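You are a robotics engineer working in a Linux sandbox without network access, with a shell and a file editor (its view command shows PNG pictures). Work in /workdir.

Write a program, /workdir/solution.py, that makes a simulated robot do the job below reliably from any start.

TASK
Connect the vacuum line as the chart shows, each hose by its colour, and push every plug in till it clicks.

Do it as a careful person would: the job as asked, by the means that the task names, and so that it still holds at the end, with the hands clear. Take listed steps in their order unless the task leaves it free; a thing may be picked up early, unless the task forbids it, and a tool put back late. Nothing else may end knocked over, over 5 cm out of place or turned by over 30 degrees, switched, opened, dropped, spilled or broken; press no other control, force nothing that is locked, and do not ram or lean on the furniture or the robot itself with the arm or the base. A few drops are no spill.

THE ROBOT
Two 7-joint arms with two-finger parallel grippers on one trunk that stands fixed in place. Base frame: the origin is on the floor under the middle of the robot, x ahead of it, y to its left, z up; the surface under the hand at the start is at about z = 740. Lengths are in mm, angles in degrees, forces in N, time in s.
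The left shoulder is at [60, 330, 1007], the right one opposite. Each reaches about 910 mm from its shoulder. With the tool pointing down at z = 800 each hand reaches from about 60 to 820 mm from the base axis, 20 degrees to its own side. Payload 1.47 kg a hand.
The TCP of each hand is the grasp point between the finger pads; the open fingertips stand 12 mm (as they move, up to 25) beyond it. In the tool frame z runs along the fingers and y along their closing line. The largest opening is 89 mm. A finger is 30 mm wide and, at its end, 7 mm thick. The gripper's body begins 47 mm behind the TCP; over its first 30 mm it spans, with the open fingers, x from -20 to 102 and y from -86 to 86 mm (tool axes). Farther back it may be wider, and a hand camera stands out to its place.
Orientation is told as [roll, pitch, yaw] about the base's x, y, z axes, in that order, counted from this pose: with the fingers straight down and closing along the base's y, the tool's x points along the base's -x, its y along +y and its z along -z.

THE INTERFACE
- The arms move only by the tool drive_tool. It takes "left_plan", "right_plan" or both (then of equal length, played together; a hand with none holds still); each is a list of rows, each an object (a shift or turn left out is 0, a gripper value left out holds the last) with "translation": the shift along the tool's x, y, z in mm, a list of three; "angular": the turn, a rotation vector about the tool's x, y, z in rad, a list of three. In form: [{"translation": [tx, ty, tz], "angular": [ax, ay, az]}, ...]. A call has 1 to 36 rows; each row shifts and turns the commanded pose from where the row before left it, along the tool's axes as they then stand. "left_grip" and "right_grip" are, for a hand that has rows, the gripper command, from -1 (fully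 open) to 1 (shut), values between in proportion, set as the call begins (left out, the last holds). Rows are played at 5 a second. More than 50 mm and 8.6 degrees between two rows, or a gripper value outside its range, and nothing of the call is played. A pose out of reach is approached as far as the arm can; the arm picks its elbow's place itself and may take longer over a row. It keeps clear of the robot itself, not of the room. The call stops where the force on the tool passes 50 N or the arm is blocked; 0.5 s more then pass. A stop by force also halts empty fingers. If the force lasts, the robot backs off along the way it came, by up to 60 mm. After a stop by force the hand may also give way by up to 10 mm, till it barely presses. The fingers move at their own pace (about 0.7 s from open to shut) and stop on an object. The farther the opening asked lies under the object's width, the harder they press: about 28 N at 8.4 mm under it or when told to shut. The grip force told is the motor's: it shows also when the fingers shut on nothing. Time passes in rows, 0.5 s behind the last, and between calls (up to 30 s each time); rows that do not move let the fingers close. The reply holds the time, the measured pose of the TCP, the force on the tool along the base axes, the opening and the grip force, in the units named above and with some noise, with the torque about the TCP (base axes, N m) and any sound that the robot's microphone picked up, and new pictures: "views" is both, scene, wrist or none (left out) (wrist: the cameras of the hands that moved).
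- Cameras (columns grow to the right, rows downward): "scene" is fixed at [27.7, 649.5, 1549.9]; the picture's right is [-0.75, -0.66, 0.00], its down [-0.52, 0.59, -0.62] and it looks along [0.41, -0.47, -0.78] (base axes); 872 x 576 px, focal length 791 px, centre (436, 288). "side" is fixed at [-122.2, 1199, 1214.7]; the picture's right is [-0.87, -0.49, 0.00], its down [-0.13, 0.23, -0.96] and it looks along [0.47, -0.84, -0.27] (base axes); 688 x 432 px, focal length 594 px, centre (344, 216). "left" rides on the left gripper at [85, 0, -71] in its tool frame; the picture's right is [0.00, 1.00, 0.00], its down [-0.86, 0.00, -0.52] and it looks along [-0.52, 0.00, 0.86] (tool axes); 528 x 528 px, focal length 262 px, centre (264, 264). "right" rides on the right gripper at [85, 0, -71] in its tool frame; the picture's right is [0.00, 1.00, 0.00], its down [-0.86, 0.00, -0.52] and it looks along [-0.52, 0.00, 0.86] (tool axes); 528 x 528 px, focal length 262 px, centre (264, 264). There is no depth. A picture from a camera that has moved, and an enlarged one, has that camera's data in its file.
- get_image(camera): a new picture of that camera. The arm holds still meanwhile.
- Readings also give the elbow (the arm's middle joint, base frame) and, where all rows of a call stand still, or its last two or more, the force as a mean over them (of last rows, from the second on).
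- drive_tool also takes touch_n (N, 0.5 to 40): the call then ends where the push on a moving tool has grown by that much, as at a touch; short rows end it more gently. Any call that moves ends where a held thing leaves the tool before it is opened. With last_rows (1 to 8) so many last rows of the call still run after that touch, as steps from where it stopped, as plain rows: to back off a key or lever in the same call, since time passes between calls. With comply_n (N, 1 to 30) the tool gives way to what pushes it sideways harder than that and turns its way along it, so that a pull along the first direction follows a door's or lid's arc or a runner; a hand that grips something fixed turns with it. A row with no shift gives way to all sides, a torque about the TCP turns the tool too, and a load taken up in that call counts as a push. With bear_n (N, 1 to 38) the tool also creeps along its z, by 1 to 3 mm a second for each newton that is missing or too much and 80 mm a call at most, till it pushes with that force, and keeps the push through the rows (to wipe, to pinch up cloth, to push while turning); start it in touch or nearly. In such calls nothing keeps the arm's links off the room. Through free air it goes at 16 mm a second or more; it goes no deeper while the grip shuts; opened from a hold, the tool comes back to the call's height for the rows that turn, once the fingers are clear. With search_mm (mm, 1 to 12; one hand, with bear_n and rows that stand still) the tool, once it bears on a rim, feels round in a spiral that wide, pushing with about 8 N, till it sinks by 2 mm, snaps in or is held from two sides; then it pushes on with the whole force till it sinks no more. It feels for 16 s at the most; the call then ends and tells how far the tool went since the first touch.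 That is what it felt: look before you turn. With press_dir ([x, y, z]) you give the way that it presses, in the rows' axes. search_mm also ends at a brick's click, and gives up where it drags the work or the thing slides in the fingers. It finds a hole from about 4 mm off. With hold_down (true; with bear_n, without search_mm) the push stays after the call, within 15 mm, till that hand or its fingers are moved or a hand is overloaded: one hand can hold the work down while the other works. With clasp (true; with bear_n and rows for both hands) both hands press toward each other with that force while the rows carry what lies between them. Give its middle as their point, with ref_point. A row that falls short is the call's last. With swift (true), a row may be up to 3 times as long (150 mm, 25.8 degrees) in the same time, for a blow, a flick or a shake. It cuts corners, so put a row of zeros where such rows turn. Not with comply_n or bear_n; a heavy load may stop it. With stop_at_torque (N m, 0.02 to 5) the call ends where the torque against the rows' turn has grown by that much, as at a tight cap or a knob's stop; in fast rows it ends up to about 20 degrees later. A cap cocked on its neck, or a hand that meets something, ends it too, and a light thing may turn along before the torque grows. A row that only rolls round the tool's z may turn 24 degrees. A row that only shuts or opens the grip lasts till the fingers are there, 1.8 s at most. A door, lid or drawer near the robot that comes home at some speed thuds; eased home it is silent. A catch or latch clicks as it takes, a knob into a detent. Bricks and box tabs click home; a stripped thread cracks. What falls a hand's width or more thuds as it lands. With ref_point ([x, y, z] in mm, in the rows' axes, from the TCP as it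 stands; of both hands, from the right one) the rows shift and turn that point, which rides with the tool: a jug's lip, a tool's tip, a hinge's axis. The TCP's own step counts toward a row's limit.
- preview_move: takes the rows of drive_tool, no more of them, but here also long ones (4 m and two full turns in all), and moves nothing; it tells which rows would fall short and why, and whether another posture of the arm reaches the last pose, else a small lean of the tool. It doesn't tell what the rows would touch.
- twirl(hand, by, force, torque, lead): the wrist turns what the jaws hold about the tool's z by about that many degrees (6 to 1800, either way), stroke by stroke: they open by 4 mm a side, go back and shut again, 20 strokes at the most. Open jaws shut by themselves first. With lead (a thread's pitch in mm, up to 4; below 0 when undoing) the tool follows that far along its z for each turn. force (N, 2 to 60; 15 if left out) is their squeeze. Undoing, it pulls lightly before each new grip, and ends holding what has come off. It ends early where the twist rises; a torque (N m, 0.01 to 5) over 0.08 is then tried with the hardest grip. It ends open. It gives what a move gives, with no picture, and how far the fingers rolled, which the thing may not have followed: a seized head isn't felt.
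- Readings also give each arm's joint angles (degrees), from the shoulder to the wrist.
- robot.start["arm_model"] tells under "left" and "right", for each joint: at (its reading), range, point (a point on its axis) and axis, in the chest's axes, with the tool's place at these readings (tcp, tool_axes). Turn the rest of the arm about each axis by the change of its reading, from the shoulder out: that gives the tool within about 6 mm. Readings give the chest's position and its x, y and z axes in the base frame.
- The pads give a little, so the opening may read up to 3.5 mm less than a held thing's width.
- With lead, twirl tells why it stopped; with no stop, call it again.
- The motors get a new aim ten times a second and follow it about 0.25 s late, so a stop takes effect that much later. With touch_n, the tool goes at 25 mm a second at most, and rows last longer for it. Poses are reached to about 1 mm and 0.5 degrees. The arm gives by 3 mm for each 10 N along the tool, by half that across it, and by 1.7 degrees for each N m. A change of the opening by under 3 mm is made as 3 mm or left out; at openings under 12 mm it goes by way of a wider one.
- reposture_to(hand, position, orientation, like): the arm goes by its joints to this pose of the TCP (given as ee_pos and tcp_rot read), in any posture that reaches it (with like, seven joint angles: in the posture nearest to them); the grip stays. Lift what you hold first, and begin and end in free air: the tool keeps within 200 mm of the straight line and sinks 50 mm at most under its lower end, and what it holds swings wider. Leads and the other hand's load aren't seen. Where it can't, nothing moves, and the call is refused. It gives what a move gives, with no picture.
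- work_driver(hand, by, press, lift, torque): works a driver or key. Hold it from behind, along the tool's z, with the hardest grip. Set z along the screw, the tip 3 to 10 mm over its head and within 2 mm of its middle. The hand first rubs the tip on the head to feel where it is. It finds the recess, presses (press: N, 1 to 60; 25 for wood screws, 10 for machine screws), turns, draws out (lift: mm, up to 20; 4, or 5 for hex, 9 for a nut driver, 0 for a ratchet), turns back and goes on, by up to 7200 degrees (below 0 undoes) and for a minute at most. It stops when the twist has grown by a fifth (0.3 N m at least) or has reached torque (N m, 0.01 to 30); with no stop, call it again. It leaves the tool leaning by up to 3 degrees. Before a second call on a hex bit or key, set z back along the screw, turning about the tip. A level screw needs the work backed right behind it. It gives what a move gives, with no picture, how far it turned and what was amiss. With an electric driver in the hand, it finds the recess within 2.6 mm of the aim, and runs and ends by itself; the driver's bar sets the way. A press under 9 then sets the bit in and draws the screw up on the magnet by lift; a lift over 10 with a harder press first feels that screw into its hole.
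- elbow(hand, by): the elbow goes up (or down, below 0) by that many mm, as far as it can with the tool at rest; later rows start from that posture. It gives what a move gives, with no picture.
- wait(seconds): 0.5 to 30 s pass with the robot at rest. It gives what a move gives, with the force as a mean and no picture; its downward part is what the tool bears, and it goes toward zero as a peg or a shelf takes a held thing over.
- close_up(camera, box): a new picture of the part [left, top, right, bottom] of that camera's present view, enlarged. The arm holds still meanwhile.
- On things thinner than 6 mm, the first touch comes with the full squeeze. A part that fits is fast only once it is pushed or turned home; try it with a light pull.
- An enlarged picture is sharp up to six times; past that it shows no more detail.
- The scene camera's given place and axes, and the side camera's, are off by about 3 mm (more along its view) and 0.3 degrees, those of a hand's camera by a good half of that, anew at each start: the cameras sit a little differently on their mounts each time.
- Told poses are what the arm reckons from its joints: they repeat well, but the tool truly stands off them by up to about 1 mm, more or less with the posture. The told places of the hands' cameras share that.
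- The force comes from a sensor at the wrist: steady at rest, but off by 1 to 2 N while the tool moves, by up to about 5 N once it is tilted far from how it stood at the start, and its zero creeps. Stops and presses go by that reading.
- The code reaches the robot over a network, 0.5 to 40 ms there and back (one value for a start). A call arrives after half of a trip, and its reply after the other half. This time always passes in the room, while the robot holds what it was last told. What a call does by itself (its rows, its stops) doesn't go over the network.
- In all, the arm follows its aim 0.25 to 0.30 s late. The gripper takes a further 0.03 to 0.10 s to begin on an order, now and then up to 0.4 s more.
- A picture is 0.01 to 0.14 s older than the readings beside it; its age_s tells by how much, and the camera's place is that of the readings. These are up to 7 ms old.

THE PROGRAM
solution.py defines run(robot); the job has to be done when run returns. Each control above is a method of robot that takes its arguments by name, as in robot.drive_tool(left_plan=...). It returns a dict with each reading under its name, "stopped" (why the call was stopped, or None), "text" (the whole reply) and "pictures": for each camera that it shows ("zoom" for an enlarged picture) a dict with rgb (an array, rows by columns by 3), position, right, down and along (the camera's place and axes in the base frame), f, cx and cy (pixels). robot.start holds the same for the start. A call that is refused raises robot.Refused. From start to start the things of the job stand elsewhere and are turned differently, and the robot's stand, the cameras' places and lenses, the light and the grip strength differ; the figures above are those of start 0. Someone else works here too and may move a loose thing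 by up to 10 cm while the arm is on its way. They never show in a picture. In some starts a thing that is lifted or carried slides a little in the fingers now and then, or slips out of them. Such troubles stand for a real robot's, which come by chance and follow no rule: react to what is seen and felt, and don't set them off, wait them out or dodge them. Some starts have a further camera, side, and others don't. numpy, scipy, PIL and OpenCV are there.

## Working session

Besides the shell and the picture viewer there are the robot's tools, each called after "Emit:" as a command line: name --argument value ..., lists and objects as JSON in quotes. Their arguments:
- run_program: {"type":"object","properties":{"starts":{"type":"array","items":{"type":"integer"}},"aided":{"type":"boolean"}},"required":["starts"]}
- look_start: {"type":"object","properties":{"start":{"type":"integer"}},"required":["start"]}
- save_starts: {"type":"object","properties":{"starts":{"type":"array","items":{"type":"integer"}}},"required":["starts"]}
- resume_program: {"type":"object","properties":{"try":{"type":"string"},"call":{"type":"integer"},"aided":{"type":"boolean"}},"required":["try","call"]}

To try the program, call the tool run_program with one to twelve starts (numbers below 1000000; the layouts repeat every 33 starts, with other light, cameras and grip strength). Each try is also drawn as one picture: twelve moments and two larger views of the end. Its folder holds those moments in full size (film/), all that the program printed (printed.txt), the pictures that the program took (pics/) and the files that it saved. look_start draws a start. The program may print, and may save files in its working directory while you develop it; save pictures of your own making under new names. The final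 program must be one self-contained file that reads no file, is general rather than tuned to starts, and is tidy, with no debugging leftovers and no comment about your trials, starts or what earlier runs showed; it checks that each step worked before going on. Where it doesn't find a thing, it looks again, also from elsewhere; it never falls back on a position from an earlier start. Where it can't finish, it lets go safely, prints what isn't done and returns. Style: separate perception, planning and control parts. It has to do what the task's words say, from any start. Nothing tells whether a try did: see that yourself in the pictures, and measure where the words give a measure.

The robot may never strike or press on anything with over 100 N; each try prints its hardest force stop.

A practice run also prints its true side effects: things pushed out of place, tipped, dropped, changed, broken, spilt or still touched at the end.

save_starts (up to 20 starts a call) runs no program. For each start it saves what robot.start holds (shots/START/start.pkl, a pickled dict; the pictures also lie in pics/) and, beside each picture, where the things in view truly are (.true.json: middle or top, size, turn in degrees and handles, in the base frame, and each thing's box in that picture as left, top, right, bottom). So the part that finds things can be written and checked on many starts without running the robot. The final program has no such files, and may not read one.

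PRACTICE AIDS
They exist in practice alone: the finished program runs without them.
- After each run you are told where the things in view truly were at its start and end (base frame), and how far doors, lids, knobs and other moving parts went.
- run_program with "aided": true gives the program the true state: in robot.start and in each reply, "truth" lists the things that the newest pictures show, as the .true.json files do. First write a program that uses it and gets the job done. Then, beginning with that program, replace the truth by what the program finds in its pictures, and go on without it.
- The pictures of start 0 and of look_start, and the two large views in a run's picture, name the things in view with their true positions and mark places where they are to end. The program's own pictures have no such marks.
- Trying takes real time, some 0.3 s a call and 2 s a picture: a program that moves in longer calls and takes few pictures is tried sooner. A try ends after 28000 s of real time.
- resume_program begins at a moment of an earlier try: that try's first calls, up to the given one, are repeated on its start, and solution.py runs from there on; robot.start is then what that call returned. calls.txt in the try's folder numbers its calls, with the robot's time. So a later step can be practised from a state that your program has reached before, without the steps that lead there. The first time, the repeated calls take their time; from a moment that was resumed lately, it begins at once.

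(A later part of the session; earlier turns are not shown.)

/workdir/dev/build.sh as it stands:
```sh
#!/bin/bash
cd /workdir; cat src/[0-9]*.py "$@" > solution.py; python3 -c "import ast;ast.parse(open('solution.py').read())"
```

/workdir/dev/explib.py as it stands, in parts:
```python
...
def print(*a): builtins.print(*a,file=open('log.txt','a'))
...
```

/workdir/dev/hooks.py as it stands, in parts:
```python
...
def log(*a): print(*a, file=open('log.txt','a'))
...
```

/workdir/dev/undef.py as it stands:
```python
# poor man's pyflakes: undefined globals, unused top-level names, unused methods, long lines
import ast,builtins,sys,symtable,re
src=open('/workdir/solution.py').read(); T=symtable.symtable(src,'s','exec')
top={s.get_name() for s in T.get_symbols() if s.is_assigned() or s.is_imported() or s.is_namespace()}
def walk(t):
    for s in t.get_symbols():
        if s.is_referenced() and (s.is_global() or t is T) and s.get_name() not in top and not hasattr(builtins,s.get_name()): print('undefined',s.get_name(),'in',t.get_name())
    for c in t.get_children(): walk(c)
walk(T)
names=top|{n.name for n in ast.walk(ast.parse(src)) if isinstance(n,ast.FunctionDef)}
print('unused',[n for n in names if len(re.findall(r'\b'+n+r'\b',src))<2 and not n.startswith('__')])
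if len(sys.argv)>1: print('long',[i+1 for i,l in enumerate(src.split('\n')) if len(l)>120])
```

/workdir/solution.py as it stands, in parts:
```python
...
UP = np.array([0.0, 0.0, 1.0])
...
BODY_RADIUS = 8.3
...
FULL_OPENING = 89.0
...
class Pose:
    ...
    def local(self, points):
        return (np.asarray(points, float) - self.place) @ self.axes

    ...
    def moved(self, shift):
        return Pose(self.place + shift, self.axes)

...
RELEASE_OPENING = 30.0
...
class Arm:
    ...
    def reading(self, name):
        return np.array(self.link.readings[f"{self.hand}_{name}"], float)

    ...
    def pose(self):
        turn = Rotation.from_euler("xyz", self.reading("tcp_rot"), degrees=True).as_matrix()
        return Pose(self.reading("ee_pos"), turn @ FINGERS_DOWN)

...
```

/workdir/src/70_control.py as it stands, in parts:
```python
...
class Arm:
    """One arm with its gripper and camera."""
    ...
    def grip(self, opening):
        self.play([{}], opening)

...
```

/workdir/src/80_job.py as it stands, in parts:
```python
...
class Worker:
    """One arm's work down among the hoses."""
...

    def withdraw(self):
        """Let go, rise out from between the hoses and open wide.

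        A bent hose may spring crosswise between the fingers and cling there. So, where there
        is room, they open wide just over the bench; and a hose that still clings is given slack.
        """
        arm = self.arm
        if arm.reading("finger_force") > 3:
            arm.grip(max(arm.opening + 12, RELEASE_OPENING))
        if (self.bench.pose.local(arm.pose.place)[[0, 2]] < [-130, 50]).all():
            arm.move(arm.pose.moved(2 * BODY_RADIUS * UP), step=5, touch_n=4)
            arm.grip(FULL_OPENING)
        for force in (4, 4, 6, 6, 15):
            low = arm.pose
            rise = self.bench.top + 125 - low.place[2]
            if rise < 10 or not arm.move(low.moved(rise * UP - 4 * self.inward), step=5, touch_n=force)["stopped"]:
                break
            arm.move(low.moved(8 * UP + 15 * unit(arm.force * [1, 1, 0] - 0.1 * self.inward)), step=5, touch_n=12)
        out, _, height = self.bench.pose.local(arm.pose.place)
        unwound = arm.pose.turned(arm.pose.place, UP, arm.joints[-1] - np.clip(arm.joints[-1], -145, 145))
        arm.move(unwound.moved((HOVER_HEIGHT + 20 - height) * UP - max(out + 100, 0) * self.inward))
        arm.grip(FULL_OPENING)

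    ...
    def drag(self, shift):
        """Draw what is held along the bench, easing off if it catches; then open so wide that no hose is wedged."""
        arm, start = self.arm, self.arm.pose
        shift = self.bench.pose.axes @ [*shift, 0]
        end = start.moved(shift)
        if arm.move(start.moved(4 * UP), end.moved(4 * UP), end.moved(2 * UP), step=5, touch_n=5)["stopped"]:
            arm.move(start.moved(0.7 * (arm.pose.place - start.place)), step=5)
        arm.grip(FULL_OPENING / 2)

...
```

View /workdir/view/m.png

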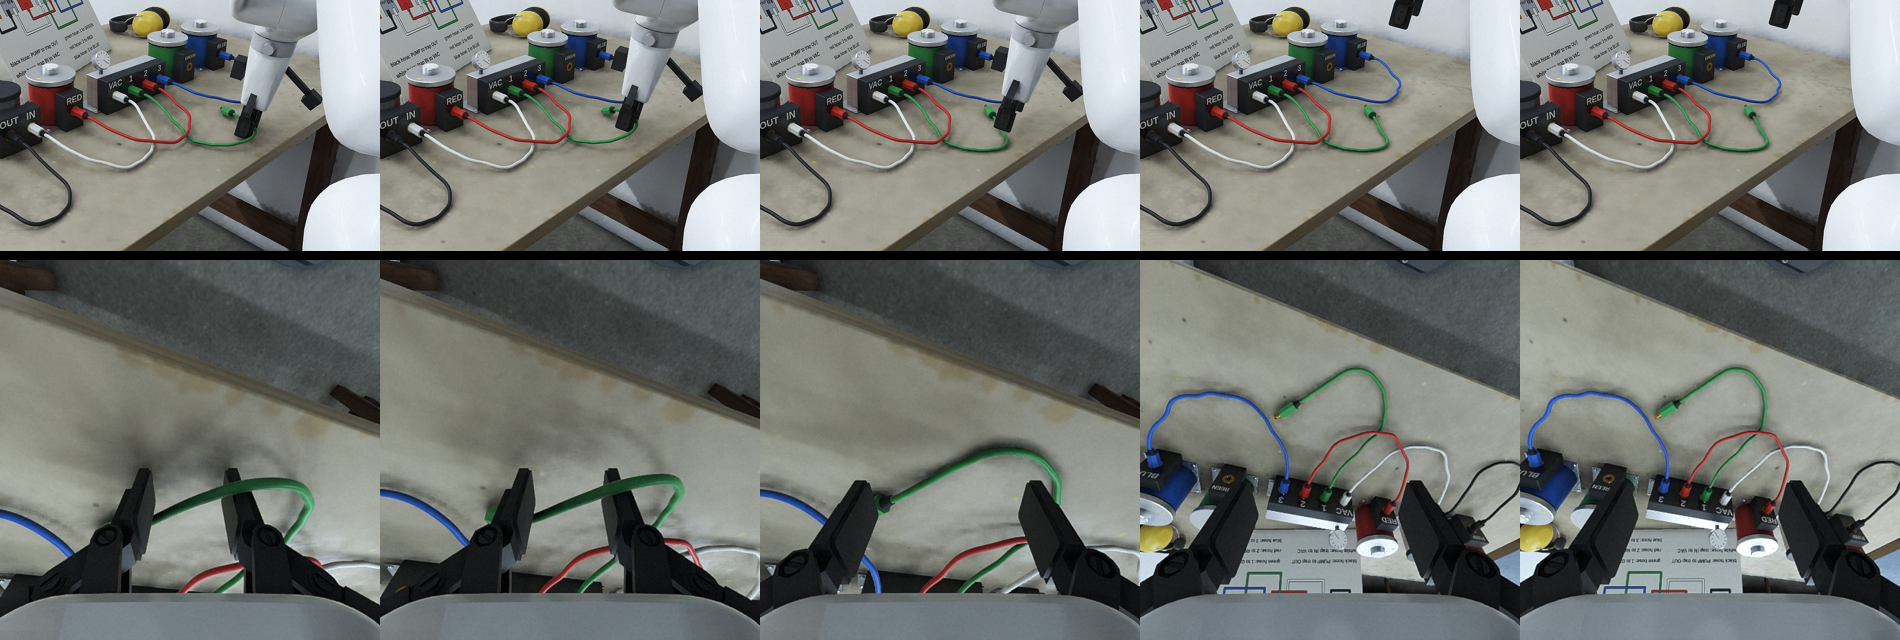

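```bash
cd /workdir
cat > dev/slip.py <<'E'

_SL=dict(n=0,at=None,k=0)
_pi=Worker.plug_in
def _plug_in(w,way,socket):
    if _SL['at'] is None:
        _SL['r']=np.random.default_rng(int(abs(w.bench.yaw)*1000)); _SL['at']=set(_SL['r'].choice(np.arange(1,13),3,replace=False))
    _SL['k']=int(_SL['r'].choice([2,3])) if _SL['n'] in _SL['at'] else 0
    _SL['n']+=1
    try: return _pi(w,way,socket)
    finally: _SL['k']=0
Worker.plug_in=_plug_in
_mv=Arm.move
def move(a,*t,**k):
    r=_mv(a,*t,**k)
    if _SL['k']:
        _SL['k']-=1
        if not _SL['k']:
            log('SLIP'); a.grip(60); a.grip(0)
    return r
Arm.move=move
E
dev/build.sh dev/hooks.py dev/hooks2.py dev/slip.py; cat dev/brief.py dev/sum.py | cut -c1-250
```

```text
import sys,re,glob
# very compact: one token per step
for pat in sys.argv[1:]:
  for d in sorted(glob.glob(f'/workdir/runs/{pat}*/log.txt')):
    out=[]; cur=None
    for l in open(d):
        w=l.split()
        if not w: continue
        if w[0]=='STEP': out.append(f' {w[2]}:'+(w[-2]+'A' if w[-1]=='ASIDE' else w[-1]))
        elif w[0]=='PUSH': out.append('+' if w[1]=='True' else '-')
        elif w[0]=='TIGHT': out.append('t' if w[1]!='None' else '')
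        elif w[0]=='ROLL': out.append('@'+w[1])
        elif 'leant' in l: out.append('!LEANT')
        elif 'out of reach' in l: out.append('!R')
        elif w[0]=='PULL': out.append('p')
        elif w[0]=='SETBACK': out.append('X('+' '.join(w[-2:])+')')
        elif w[0]=='LOOSE' and w[1]!=w[3]: out.append(f' L{w[1]}/{w[3]}')
        elif w[0]=='LOOSE' and float(w[-1])<0.95: out.append(f' L?')
        elif w[0]=='HELD' and w[1]=='none': out.append('h')
        elif w[0]=='RING': out.append('r')
        elif w[0]=='REGRIP': out.append('g')
        elif w[0]=='WIRING' and (w[1]!='True' or w[-1]!='2'): out.append(' '+l.strip())
        elif w[0]=='REFUSED': out.append('?')
        elif w[0] in('Traceback','INSPECT'): out.append(' '+l.strip()[:60])
        elif 'passed its limit' in l: out.append('!F')
        elif 'blocked' in l: out.append('!B')
        else:
            m=re.search(r'heard: (\w+)',l)
            if m and m.group(1)!='snap': out.append('!'+m.group(1))
    print(d.split('/')[-2][4:],''.join(out))
import sys,re,glob
# one line per step
for d in sys.argv[1:]:
    print('==',d); line=''
    for l in open(f'/workdir/runs/{d}/log.txt'):
        if l.startswith('   '):
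            m=re.search(r'heard: (\w+)',l)
            if m and m.group(1)!='snap': line+=' !'+m.group(1)
            continue
        l=re.sub(r'array|np\.float64|[(),\']','',l.strip()); l=re.sub(r'\.(?=[ \]])','',l); l=re.sub(r' +',' ',l).replace('[ ','[').replace(' ]',']')
        if l.startswith('LOOSE'):
            print(line); line=''; w=l.split()
            if w[1]==w[3] and float(w[-1])>1: continue
        if l.startswith(('BENCH','WIRING True')): continue
        for a,b in(('STEP ',''),('ROUTE left','L'),('ROUTE right','R'),('SEEN','S'),('HELD True','H'),('SETBACK','XX')): l=l.replace(a,b)
        line+=' '+l[:70]
    print(line)
```

Emit:
run_program --starts '[531,535,538,541,544,547,552,557]' --aided true

```text
start 531: the program ran to its end; ended at 759 s after 452 calls; force stops 0; side effects: none; picture: runs/031_start531/film.png
truly, at the start (base frame, mm): black hose middle [391.0, 245.0, 751.0]; black hose plug middle [483.0, 340.0, 755.0], turned -70.0 degrees; black hose plug middle [523.0, 232.0, 755.0], turned -70.0 degrees; white hose middle [431.0, 0.0, 751.0]; white hose plug middle [544.0, 69.0, 755.0], turned -84.0 degrees; white hose plug middle [556.0, -46.0, 755.0], turned -84.0 degrees; red hose middle [524.0, -3.0, 754.0]; red hose plug middle [660.0, 21.0, 755.0], turned -111.0 degrees; red hose plug middle [618.0, -88.0, 755.0], turned -111.0 degrees; green hose middle [532.0, -217.0, 751.0]; green hose plug middle [644.0, -153.0, 755.0], turned -88.0 degrees; green hose plug middle [657.0, -269.0, 755.0], turned -88.0 degrees; blue hose middle [498.0, -355.0, 753.0]; blue hose plug middle [564.0, -223.0, 756.0], turned -47.0 degrees; blue hose plug middle [632.0, -361.0, 755.0], turned -63.0 degrees
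truly, at the end (base frame, mm): black hose middle [504.0, 260.0, 768.0]; black hose plug middle [608.0, 338.0, 787.0], turned -79.0 degrees; black hose plug middle [630.0, 228.0, 787.0], turned -79.0 degrees; white hose middle [553.0, 57.0, 767.0]; white hose plug middle [639.0, 183.0, 787.0], turned -78.0 degrees; white hose plug middle [681.0, -26.0, 787.0], turned -79.0 degrees; red hose middle [573.0, -46.0, 773.0]; red hose plug middle [659.0, 83.0, 787.0], turned -78.0 degrees; red hose plug middle [699.0, -116.0, 787.0], turned -79.0 degrees; green hose middle [602.0, -192.0, 767.0]; green hose plug middle [690.0, -71.0, 787.0], turned -78.0 degrees; green hose plug middle [730.0, -270.0, 787.0], turned -79.0 degrees; blue hose middle [629.0, -300.0, 772.0]; blue hose plug middle [709.0, -161.0, 787.0], turned -78.0 degrees; blue hose plug middle [756.0, -397.0, 787.0], turned -79.0 degrees

start 535: the program ran to its end; ended at 637 s after 407 calls; force stops 0; side effects: none; picture: runs/031_start535/film.png
truly, at the start (base frame, mm): black hose middle [245.0, 376.0, 750.0]; black hose plug middle [358.0, 445.0, 754.0], turned -84.0 degrees; black hose plug middle [370.0, 330.0, 754.0], turned -84.0 degrees; white hose middle [268.0, 194.0, 750.0]; white hose plug middle [374.0, 274.0, 754.0], turned -79.0 degrees; white hose plug middle [396.0, 160.0, 754.0], turned -79.0 degrees; red hose middle [346.0, 43.0, 750.0]; red hose plug middle [459.0, 113.0, 754.0], turned -84.0 degrees; red hose plug middle [471.0, -2.0, 754.0], turned -84.0 degrees; green hose middle [265.0, -65.0, 751.0]; green hose plug middle [327.0, 50.0, 755.0], turned -55.0 degrees; green hose plug middle [397.0, -43.0, 754.0], turned -56.0 degrees; blue hose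 middle [248.0, -129.0, 752.0]; blue hose plug middle [374.0, -124.0, 755.0], turned -117.0 degrees; blue hose plug middle [336.0, -237.0, 754.0], turned -118.0 degrees
truly, at the end (base frame, mm): black hose middle [365.0, 380.0, 768.0]; black hose plug middle [478.0, 443.0, 786.0], turned -87.0 degrees; black hose plug middle [485.0, 332.0, 786.0], turned -86.0 degrees; white hose middle [384.0, 172.0, 770.0]; white hose plug middle [488.0, 285.0, 786.0], turned -86.0 degrees; white hose plug middle [501.0, 73.0, 786.0], turned -87.0 degrees; red hose middle [390.0, 76.0, 767.0]; red hose plug middle [494.0, 184.0, 786.0], turned -86.0 degrees; red hose plug middle [507.0, -19.0, 786.0], turned -86.0 degrees; green hose middle [399.0, -81.0, 771.0]; green hose plug middle [504.0, 27.0, 786.0], turned -86.0 degrees; green hose plug middle [517.0, -175.0, 786.0], turned -87.0 degrees; blue hose middle [412.0, -192.0, 770.0]; blue hose plug middle [510.0, -65.0, 786.0], turned -86.0 degrees; blue hose plug middle [525.0, -305.0, 786.0], turned -87.0 degrees

start 538: the program ran to its end; ended at 770 s after 460 calls; force stops 0; side effects: none; picture: runs/031_start538/film.png
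truly, at the start (base frame, mm): black hose middle [347.0, 337.0, 736.0]; black hose plug middle [478.0, 358.0, 740.0], turned -107.0 degrees; black hose plug middle [445.0, 247.0, 740.0], turned -107.0 degrees; white hose middle [344.0, 260.0, 737.0]; white hose plug middle [468.0, 307.0, 740.0], turned -95.0 degrees; white hose plug middle [458.0, 192.0, 740.0], turned -95.0 degrees; red hose middle [358.0, 7.0, 737.0]; red hose plug middle [487.0, 26.0, 740.0], turned -107.0 degrees; red hose plug middle [458.0, -73.0, 740.0], turned -102.0 degrees; green hose middle [361.0, 35.0, 736.0]; green hose plug middle [470.0, 94.0, 740.0], turned -93.0 degrees; green hose plug middle [490.0, -23.0, 740.0], turned -93.0 degrees; blue hose middle [375.0, -212.0, 736.0]; blue hose plug middle [494.0, -152.0, 740.0], turned -89.0 degrees; blue hose plug middle [495.0, -268.0, 740.0], turned -89.0 degrees
truly, at the end (base frame, mm): black hose middle [381.0, 403.0, 752.0]; black hose plug middle [492.0, 470.0, 771.0], turned -85.0 degrees; black hose plug middle [503.0, 358.0, 771.0], turned -85.0 degrees; white hose middle [408.0, 196.0, 752.0]; white hose plug middle [507.0, 312.0, 771.0], turned -84.0 degrees; white hose plug middle [526.0, 100.0, 772.0], turned -85.0 degrees; red hose middle [415.0, 99.0, 753.0]; red hose plug middle [516.0, 211.0, 772.0], turned -84.0 degrees; red hose plug middle [535.0, 9.0, 771.0], turned -85.0 degrees; green hose middle [429.0, -55.0, 755.0]; green hose plug middle [531.0, 54.0, 771.0], turned -84.0 degrees; green hose plug middle [549.0, -148.0, 772.0], turned -84.0 degrees; blue hose middle [444.0, -166.0, 759.0]; blue hose plug middle [539.0, -37.0, 772.0], turned -85.0 degrees; blue hose plug middle [561.0, -277.0, 771.0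], turned -85.0 degrees

start 541: the program ran to its end; ended at 716 s after 439 calls; force stops 0; side effects: none; picture: runs/031_start541/film.png
truly, at the start (base frame, mm): black hose middle [361.0, 300.0, 741.0]; black hose plug middle [477.0, 241.0, 745.0], turned -142.0 degrees; black hose plug middle [402.0, 180.0, 746.0], turned -134.0 degrees; white hose middle [391.0, 140.0, 740.0]; white hose plug middle [512.0, 194.0, 745.0], turned -93.0 degrees; white hose plug middle [508.0, 77.0, 745.0], turned -93.0 degrees; red hose middle [371.0, -19.0, 742.0]; red hose plug middle [495.0, 24.0, 745.0], turned -98.0 degrees; red hose plug middle [483.0, -90.0, 745.0], turned -97.0 degrees; green hose middle [368.0, -62.0, 740.0]; green hose plug middle [496.0, -25.0, 745.0], turned -99.0 degrees; green hose plug middle [476.0, -139.0, 745.0], turned -100.0 degrees; blue hose middle [340.0, -208.0, 740.0]; blue hose plug middle [469.0, -237.0, 745.0], turned -129.0 degrees; blue hose plug middle [397.0, -328.0, 745.0], turned -129.0 degrees
truly, at the end (base frame, mm): black hose middle [479.0, 299.0, 758.0]; black hose plug middle [604.0, 335.0, 776.0], turned -99.0 degrees; black hose plug middle [587.0, 224.0, 776.0], turned -97.0 degrees; white hose middle [454.0, 90.0, 764.0]; white hose plug middle [580.0, 178.0, 776.0], turned -98.0 degrees; white hose plug middle [548.0, -32.0, 776.0], turned -99.0 degrees; red hose middle [439.0, -5.0, 759.0]; red hose plug middle [565.0, 78.0, 776.0], turned -98.0 degrees; red hose plug middle [534.0, -123.0, 776.0], turned -99.0 degrees; green hose middle [416.0, -161.0, 757.0]; green hose plug middle [541.0, -77.0, 776.0], turned -99.0 degrees; green hose plug middle [510.0, -278.0, 776.0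], turned -99.0 degrees; blue hose middle [405.0, -272.0, 758.0]; blue hose plug middle [527.0, -168.0, 776.0], turned -99.0 degrees; blue hose plug middle [490.0, -406.0, 776.0], turned -99.0 degrees

start 544: the program ran to its end; ended at 598 s after 371 calls; force stops 0; side effects: none; picture: runs/031_start544/film.png
truly, at the start (base frame, mm): black hose middle [281.0, 442.0, 744.0]; black hose plug middle [413.0, 443.0, 749.0], turned -116.0 degrees; black hose plug middle [363.0, 338.0, 749.0], turned -116.0 degrees; white hose middle [275.0, 165.0, 747.0]; white hose plug middle [397.0, 119.0, 749.0], turned -133.0 degrees; white hose plug middle [348.0, 77.0, 749.0], turned -111.0 degrees; red hose middle [330.0, 158.0, 744.0]; red hose plug middle [460.0, 175.0, 749.0], turned -112.0 degrees; red hose plug middle [424.0, 63.0, 749.0], turned -108.0 degrees; green hose middle [294.0, -135.0, 747.0]; green hose plug middle [385.0, -33.0, 749.0], turned -66.0 degrees; green hose plug middle [422.0, -145.0, 749.0], turned -67.0 degrees; blue hose middle [280.0, -244.0, 746.0]; blue hose plug middle [398.0, -206.0, 750.0], turned -102.0 degrees; blue hose plug middle [398.0, -310.0, 749.0], turned -95.0 degrees
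truly, at the end (base frame, mm): black hose middle [369.0, 389.0, 761.0]; black hose plug middle [484.0, 449.0, 780.0], turned -88.0 degrees; black hose plug middle [488.0, 337.0, 780.0], turned -88.0 degrees; white hose middle [383.0, 181.0, 764.0]; white hose plug middle [489.0, 291.0, 780.0], turned -88.0 degrees; white hose plug middle [497.0, 78.0, 780.0], turned -88.0 degrees; red hose middle [386.0, 85.0, 761.0]; red hose plug middle [493.0, 189.0, 780.0], turned -88.0 degrees; red hose plug middle [500.0, -14.0, 780.0], turned -88.0 degrees; green hose middle [390.0, -73.0, 765.0]; green hose plug middle [498.0, 32.0, 780.0], turned -88.0 degrees; green hose plug middle [505.0, -170.0, 780.0], turned -88.0 degrees; blue hose middle [400.0, -183.0, 762.0]; blue hose plug middle [501.0, -60.0, 780.0], turned -88.0 degrees; blue hose plug middle [509.0, -300.0, 780.0], turned -88.0 degrees

start 547: the program ran to its end; ended at 628 s after 405 calls; force stops 0; side effects: none; picture: runs/031_start547/film.png
truly, at the start (base frame, mm): black hose middle [301.0, 301.0, 743.0]; black hose plug middle [381.0, 407.0, 747.0], turned -63.0 degrees; black hose plug middle [434.0, 304.0, 747.0], turned -63.0 degrees; white hose middle [373.0, 59.0, 743.0]; white hose plug middle [483.0, 129.0, 747.0], turned -81.0 degrees; white hose plug middle [501.0, 14.0, 747.0], turned -81.0 degrees; red hose middle [439.0, -146.0, 743.0]; red hose plug middle [520.0, -41.0, 747.0], turned -64.0 degrees; red hose plug middle [572.0, -144.0, 747.0], turned -63.0 degrees; green hose middle [334.0, -97.0, 745.0]; green hose plug middle [425.0, -5.0, 747.0], turned -75.0 degrees; green hose plug middle [474.0, -129.0, 748.0], turned -82.0 degrees; blue hose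 middle [432.0, -317.0, 743.0]; blue hose plug middle [561.0, -289.0, 747.0], turned -104.0 degrees; blue hose plug middle [534.0, -402.0, 747.0], turned -104.0 degrees
truly, at the end (base frame, mm): black hose middle [423.0, 328.0, 760.0]; black hose plug middle [533.0, 396.0, 779.0], turned -83.0 degrees; black hose plug middle [546.0, 285.0, 779.0], turned -83.0 degrees; white hose middle [455.0, 125.0, 761.0]; white hose plug middle [552.0, 239.0, 779.0], turned -83.0 degrees; white hose plug middle [577.0, 28.0, 779.0], turned -83.0 degrees; red hose middle [465.0, 24.0, 764.0]; red hose plug middle [564.0, 138.0, 779.0], turned -83.0 degrees; red hose plug middle [588.0, -63.0, 779.0], turned -84.0 degrees; green hose middle [485.0, -132.0, 759.0]; green hose plug middle [582.0, -18.0, 779.0], turned -83.0 degrees; green hose plug middle [606.0, -219.0, 779.0], turned -83.0 degrees; blue hose middle [502.0, -241.0, 764.0]; blue hose plug middle [593.0, -109.0, 779.0], turned -83.0 degrees; blue hose plug middle [622.0, -348.0, 779.0], turned -84.0 degrees

start 552: the program ran to its end; ended at 670 s after 429 calls; force stops 0; side effects: none; picture: runs/031_start552/film.png
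truly, at the start (base frame, mm): black hose middle [437.0, 263.0, 738.0]; black hose plug middle [546.0, 339.0, 743.0], turned -81.0 degrees; black hose plug middle [564.0, 225.0, 743.0], turned -81.0 degrees; white hose middle [530.0, -37.0, 741.0]; white hose plug middle [608.0, 68.0, 743.0], turned -64.0 degrees; white hose plug middle [669.0, -43.0, 743.0], turned -70.0 degrees; red hose middle [512.0, -48.0, 739.0]; red hose plug middle [635.0, 1.0, 743.0], turned -92.0 degrees; red hose plug middle [626.0, -110.0, 743.0], turned -92.0 degrees; green hose middle [549.0, -222.0, 739.0]; green hose plug middle [666.0, -160.0, 743.0], turned -88.0 degrees; green hose plug middle [670.0, -276.0, 743.0], turned -88.0 degrees; blue hose middle [621.0, -451.0, 739.0]; blue hose plug middle [732.0, -379.0, 743.0], turned -83.0 degrees; blue hose plug middle [747.0, -494.0, 743.0], turned -83.0 degrees
truly, at the end (base frame, mm): black hose middle [613.0, 271.0, 756.0]; black hose plug middle [727.0, 332.0, 775.0], turned -87.0 degrees; black hose plug middle [733.0, 220.0, 775.0], turned -87.0 degrees; white hose middle [630.0, 62.0, 759.0]; white hose plug middle [735.0, 174.0, 775.0], turned -87.0 degrees; white hose plug middle [745.0, -39.0, 775.0], turned -88.0 degrees; red hose middle [634.0, -34.0, 757.0]; red hose plug middle [740.0, 72.0, 775.0], turned -87.0 degrees; red hose plug middle [750.0, -131.0, 775.0], turned -87.0 degrees; green hose middle [642.0, -192.0, 755.0]; green hose plug middle [747.0, -85.0, 775.0], turned -87.0 degrees; green hose plug middle [757.0, -287.0, 775.0], turned -87.0 degrees; blue hose middle [652.0, -302.0, 760.0]; blue hose plug middle [752.0, -177.0, 775.0], turned -87.0 degrees; blue hose plug middle [764.0, -417.0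, 775.0], turned -87.0 degrees

start 557: the program ran to its end; ended at 790 s after 482 calls; force stops 0; side effects: none; picture: runs/031_start557/film.png
truly, at the start (base frame, mm): black hose middle [383.0, 150.0, 756.0]; black hose plug middle [515.0, 137.0, 758.0], turned -122.0 degrees; black hose plug middle [455.0, 37.0, 759.0], turned -121.0 degrees; white hose middle [385.0, 30.0, 754.0]; white hose plug middle [503.0, 89.0, 758.0], turned -90.0 degrees; white hose plug middle [505.0, -28.0, 758.0], turned -89.0 degrees; red hose middle [391.0, -152.0, 755.0]; red hose plug middle [502.0, -79.0, 758.0], turned -82.0 degrees; red hose plug middle [516.0, -189.0, 759.0], turned -80.0 degrees; green hose middle [378.0, -261.0, 756.0]; green hose plug middle [508.0, -256.0, 758.0], turned -115.0 degrees; green hose plug middle [466.0, -363.0, 758.0], turned -114.0 degrees; blue hose middle [313.0, -398.0, 754.0]; blue hose plug middle [444.0, -418.0, 758.0], turned -125.0 degrees; blue hose plug middle [377.0, -513.0, 758.0], turned -125.0 degrees
truly, at the end (base frame, mm): black hose middle [482.0, 186.0, 771.0]; black hose plug middle [605.0, 229.0, 789.0], turned -96.0 degrees; black hose plug middle [593.0, 117.0, 790.0], turned -96.0 degrees; white hose middle [466.0, -22.0, 773.0]; white hose plug middle [588.0, 71.0, 789.0], turned -96.0 degrees; white hose plug middle [564.0, -140.0, 789.0], turned -97.0 degrees; red hose middle [455.0, -119.0, 770.0]; red hose plug middle [577.0, -30.0, 789.0], turned -96.0 degrees; red hose plug middle [554.0, -232.0, 789.0], turned -97.0 degrees; green hose middle [437.0, -275.0, 774.0]; green hose plug middle [559.0, -186.0, 790.0], turned -96.0 degrees; green hose plug middle [537.0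, -388.0, 790.0], turned -97.0 degrees; blue hose middle [432.0, -386.0, 773.0]; blue hose plug middle [549.0, -277.0, 790.0], turned -96.0 degrees; blue hose plug middle [523.0, -517.0, 790.0], turned -97.0 degrees
```

```bash
cd /workdir; python3 dev/brief.py 031; grep -h "^STEP" runs/031*/log.txt | grep -v again | python3 -c "
import sys,re,numpy as np
L=list(sys.stdin)
y=[int(re.search(r'\] (-?\d+) ->',l).group(1)) for l in L]
print(len(y),np.histogram(np.abs(y),[0,30,45,60,75,90,120,181]))
for l,a in zip(L,y):
    if abs(a)>60: print(l.strip())"
```

```text
start531  #30:1+ #57:0@8+ #87:9+ #116:8+ #145:6Ap #165:5@8+ #197:7X(the way) #216:7X(the way) #236:4+ #268:2+ #297:7X(the way) #316:6+ #348:3p #367:3+ #398:7p #415:7+rrrrrrrrrr
start535  #32:1@-16+ #60:0@8+ #89:2+ #122:9@-16+ #151:7+ #180:8+ #210:6X(the way) #231:6X(the way) #253:5+ #283:4+ #314:3+ #345:6p #368:6+rrrrrrrrrr
start538  #30:0+ #60:9+ #87:1+ #115:3Ap #135:5+ #165:4+ #197:2@8g+ #234:3p #256:8@-8+ #284:3+ #317:6+ #347:7tX(the plug) #361:7p #380:7tX(the way) #403:7p #422:7+rrrrrrrrrr
start541  #30:9@-16+ #60:0@-8+ #91:1@-16X(the way) #110:1@-16+ #138:2+ #170:5Ap #189:4+ #220:3+ #250:7X(the way) #271:8Ap #288:6X(the way) #310:7+ #340:6+ #371:8@-8+ #400:5+rrrrrrrrrr
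start544  #32:0@-8+ #59:1+ #87:2+ #118:3+ #148:9+ #177:6X(the way) #199:4tg+ #239:7t+ #276:8+ #305:6+ #334:5+rrrrrrrrrr
start547  WIRING True pics 3 #31:2@8+ #61:4+ #91:9@-8X(the way) #110:1@8+ #141:0@16+ #167:8+ #197:3+ #228:6X(the way) #249:6+ #283:7+ #310:9@-16X(the way) #329:9@-8+ #358:5tg+rrrrrrrrrr
start552  #31:8+ #60:2+ #90:1X(the way) #110:0@8+ #140:1X(the way) #159:4+ #189:5+ #219:7@16+ #248:9@-16+ #275:3!thudX(the way) #297:3+ #325:6tX(the plug) #341:1+ #372:6p #392:6+rrrrrrrrrr
start557  #30:0+ #59:9@-8X(the way) #78:1X(the way) #99:9@-8+ #129:4+ #162:3+ #194:2+ #226:5Ap #245:6+ #277:7+ #306:8@-16+ #334:1p #353:1+ #382:5p #402:5X(the way) #424:5p #444:5+rrrrrrrrrr
116 (array([66, 28, 15,  7,  0,  0,  0]), array([  0,  30,  45,  60,  75,  90, 120, 181]))
STEP 8 #253 green [-164.  -15.] 64 -> 5
STEP 6 #197 white [-132.  292.] 67 -> 2
STEP 2 #91 black [-182.  167.] -61 -> 1
STEP 6 #199 white [-185.  -25.] -63 -> 4
STEP 12 #358 green [-151.   -4.] 63 -> 5
```

```bash
cd /workdir; grep -h "^PULL (" runs/01[89]*/log.txt runs/02[34]*/log.txt runs/031*/log.txt | python3 -c "
import sys,re,numpy as np
R=[]
for l in sys.stdin:
    v=[float(x) for x in re.findall(r'-?\d+\.?\d*',l.replace('float64',''))]
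    if len(v)==7: R.append(v)
R=np.array(R); end=R[:,1]+R[:,5]
print(len(R),np.histogram(end,[-300,-250,-200,-150,-130,-110,-90,-70,0]))
for r,e in zip(R,end):
    if e>-130: print(r,e,-65-70*abs(np.sin(np.radians(r[3]))))
"
```

```text
79 (array([ 1, 22, 26, 16,  8,  4,  1,  1]), array([-300, -250, -200, -150, -130, -110,  -90,  -70,    0]))
[  78.  -105.  -156.    51.    -4.8  -16.   -99. ] -121.0 -119.40021730198796
[  62.  -90. -111.   11.   19.  -20.    1.] -110.0 -78.35662967635814
[ 10. -23. -66.  -4.  -2. -36. -32.] -59.0 -69.88295316208877
[  54.   -71.  -213.    19.     4.4  -43.    21. ] -114.0 -87.78977081200097
[ 10.  -30.  -65.   24.    6.6 -88.   63. ] -118.0 -93.47156501530601
[ 62.  -67.  -83.  -31.   17.4 -27.    8. ] -94.0 -101.05266524370379
[ 62.  -63.   67.  -46.   38.3 -20.   20. ] -83.0 -115.35378602370557
[ 22. -62. -22.  -9.  27. -60.  -6.] -122.0 -75.95041255281616
[ 66.  -66.   27.   11.    2.2 -50.   34. ] -116.0 -78.35662967635814
[ 22. -61. -23.  -8.  28. -30.  74.] -91.0 -74.74211706720457
[ 62. -83. 267.  -1.  38. -40.   1.] -123.0 -66.22166845060984
[ 62.  -70.   50.    0.   22.8 -28.    0. ] -98.0 -65.0
[ 102. -115.  225.  -24.    5.  -10.   99.] -125.0 -93.47156501530601
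[ 62. -83. -52.  18.   9. -28.  -1.] -111.0 -86.63118960624632
```

```bash
cd /workdir; python3 - <<'E'
p='src/80_job.py'; s=open(p).read()
i=s.index('    def withdraw(self):'); j=s.index('        for force in (4, 4, 6, 6, 15):')
new='''    def let_go(self):
        """Open the fingers. A bent hose may spring crosswise between them and cling there.

        So, on the bench and where the devices leave room for it, they lift off and open all the way.
        """
        arm = self.arm
        if arm.reading("finger_force") > 3:
            arm.grip(max(arm.opening + 12, RELEASE_OPENING))
        out, _, height = self.bench.pose.local(arm.pose.place)
        if height < 50 and out + 50 * abs(arm.pose.axes[:, 1] @ self.inward) < -85:
            arm.move(arm.pose.moved(2 * BODY_RADIUS * UP), step=5, touch_n=4)
            arm.grip(FULL_OPENING)

    def withdraw(self):
        """Let go, rise out from between the hoses and open wide. A hose that still clings is given slack."""
        arm = self.arm
        self.let_go()
'''
s=s[:i]+new+s[j:]
a='''"""Draw what is held along the bench, easing off if it catches; then open so wide that no hose is wedged."""'''
assert a in s
s=s.replace(a,'''"""Draw what is held along the bench, easing off if it catches, and leave it there."""''')
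open(p,'w').write(s)
E
dev/build.sh; python3 dev/undef.py long; md5sum solution.py; cp solution.py dev/solution_v3.py; diff dev/solution_v2.py solution.py
python3 - <<'E'
import numpy as np
r=np.random.default_rng(20270104)
lay=r.permutation(33).tolist()+[19,22,16]
S=[int(r.integers(100,30000))*33+l for l in lay]
for k in range(3): print(S[12*k:12*k+12],[s%33 for s in S[12*k:12*k+12]])
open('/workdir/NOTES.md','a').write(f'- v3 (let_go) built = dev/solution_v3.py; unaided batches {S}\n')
E
```

```text
unused []
long []
d6ce49ea61e05cbb3dd4ac4824a0f5e2  solution.py
1248,1249c1248,1252
<     def withdraw(self):
<         """Let go, rise out from between the hoses and open wide. A hose that clings is given slack."""
---
>     def let_go(self):
>         """Open the fingers. A bent hose may spring crosswise between them and cling there.
> 
>         So, on the bench and where the devices leave room for it, they lift off and open all the way.
>         """
1252a1256,1264
>         out, _, height = self.bench.pose.local(arm.pose.place)
>         if height < 50 and out + 50 * abs(arm.pose.axes[:, 1] @ self.inward) < -85:
>             arm.move(arm.pose.moved(2 * BODY_RADIUS * UP), step=5, touch_n=4)
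>             arm.grip(FULL_OPENING)
> 
>     def withdraw(self):
>         """Let go, rise out from between the hoses and open wide. A hose that still clings is given slack."""
>         arm = self.arm
>         self.let_go()
1296c1308
<         """Draw what is held along the bench, easing off if it catches; then open so wide that no hose is wedged."""
---
>         """Draw what is held along the bench, easing off if it catches, and leave it there."""
[350378, 36478, 362269, 809215, 231378, 650391, 107745, 840454, 82009, 171372, 342481, 936681] [17, 13, 28, 22, 15, 27, 0, 10, 4, 3, 7, 9]
[910824, 881211, 239429, 116981, 6917, 561191, 980911, 813984, 284135, 377154, 866030, 873310] [24, 12, 14, 29, 20, 26, 19, 6, 5, 30, 11, 31]
[49337, 354832, 256400, 453280, 38892, 649824, 660494, 380729, 135433, 583162, 502579, 715423] [2, 16, 23, 25, 18, 21, 32, 8, 1, 19, 22, 16]
```

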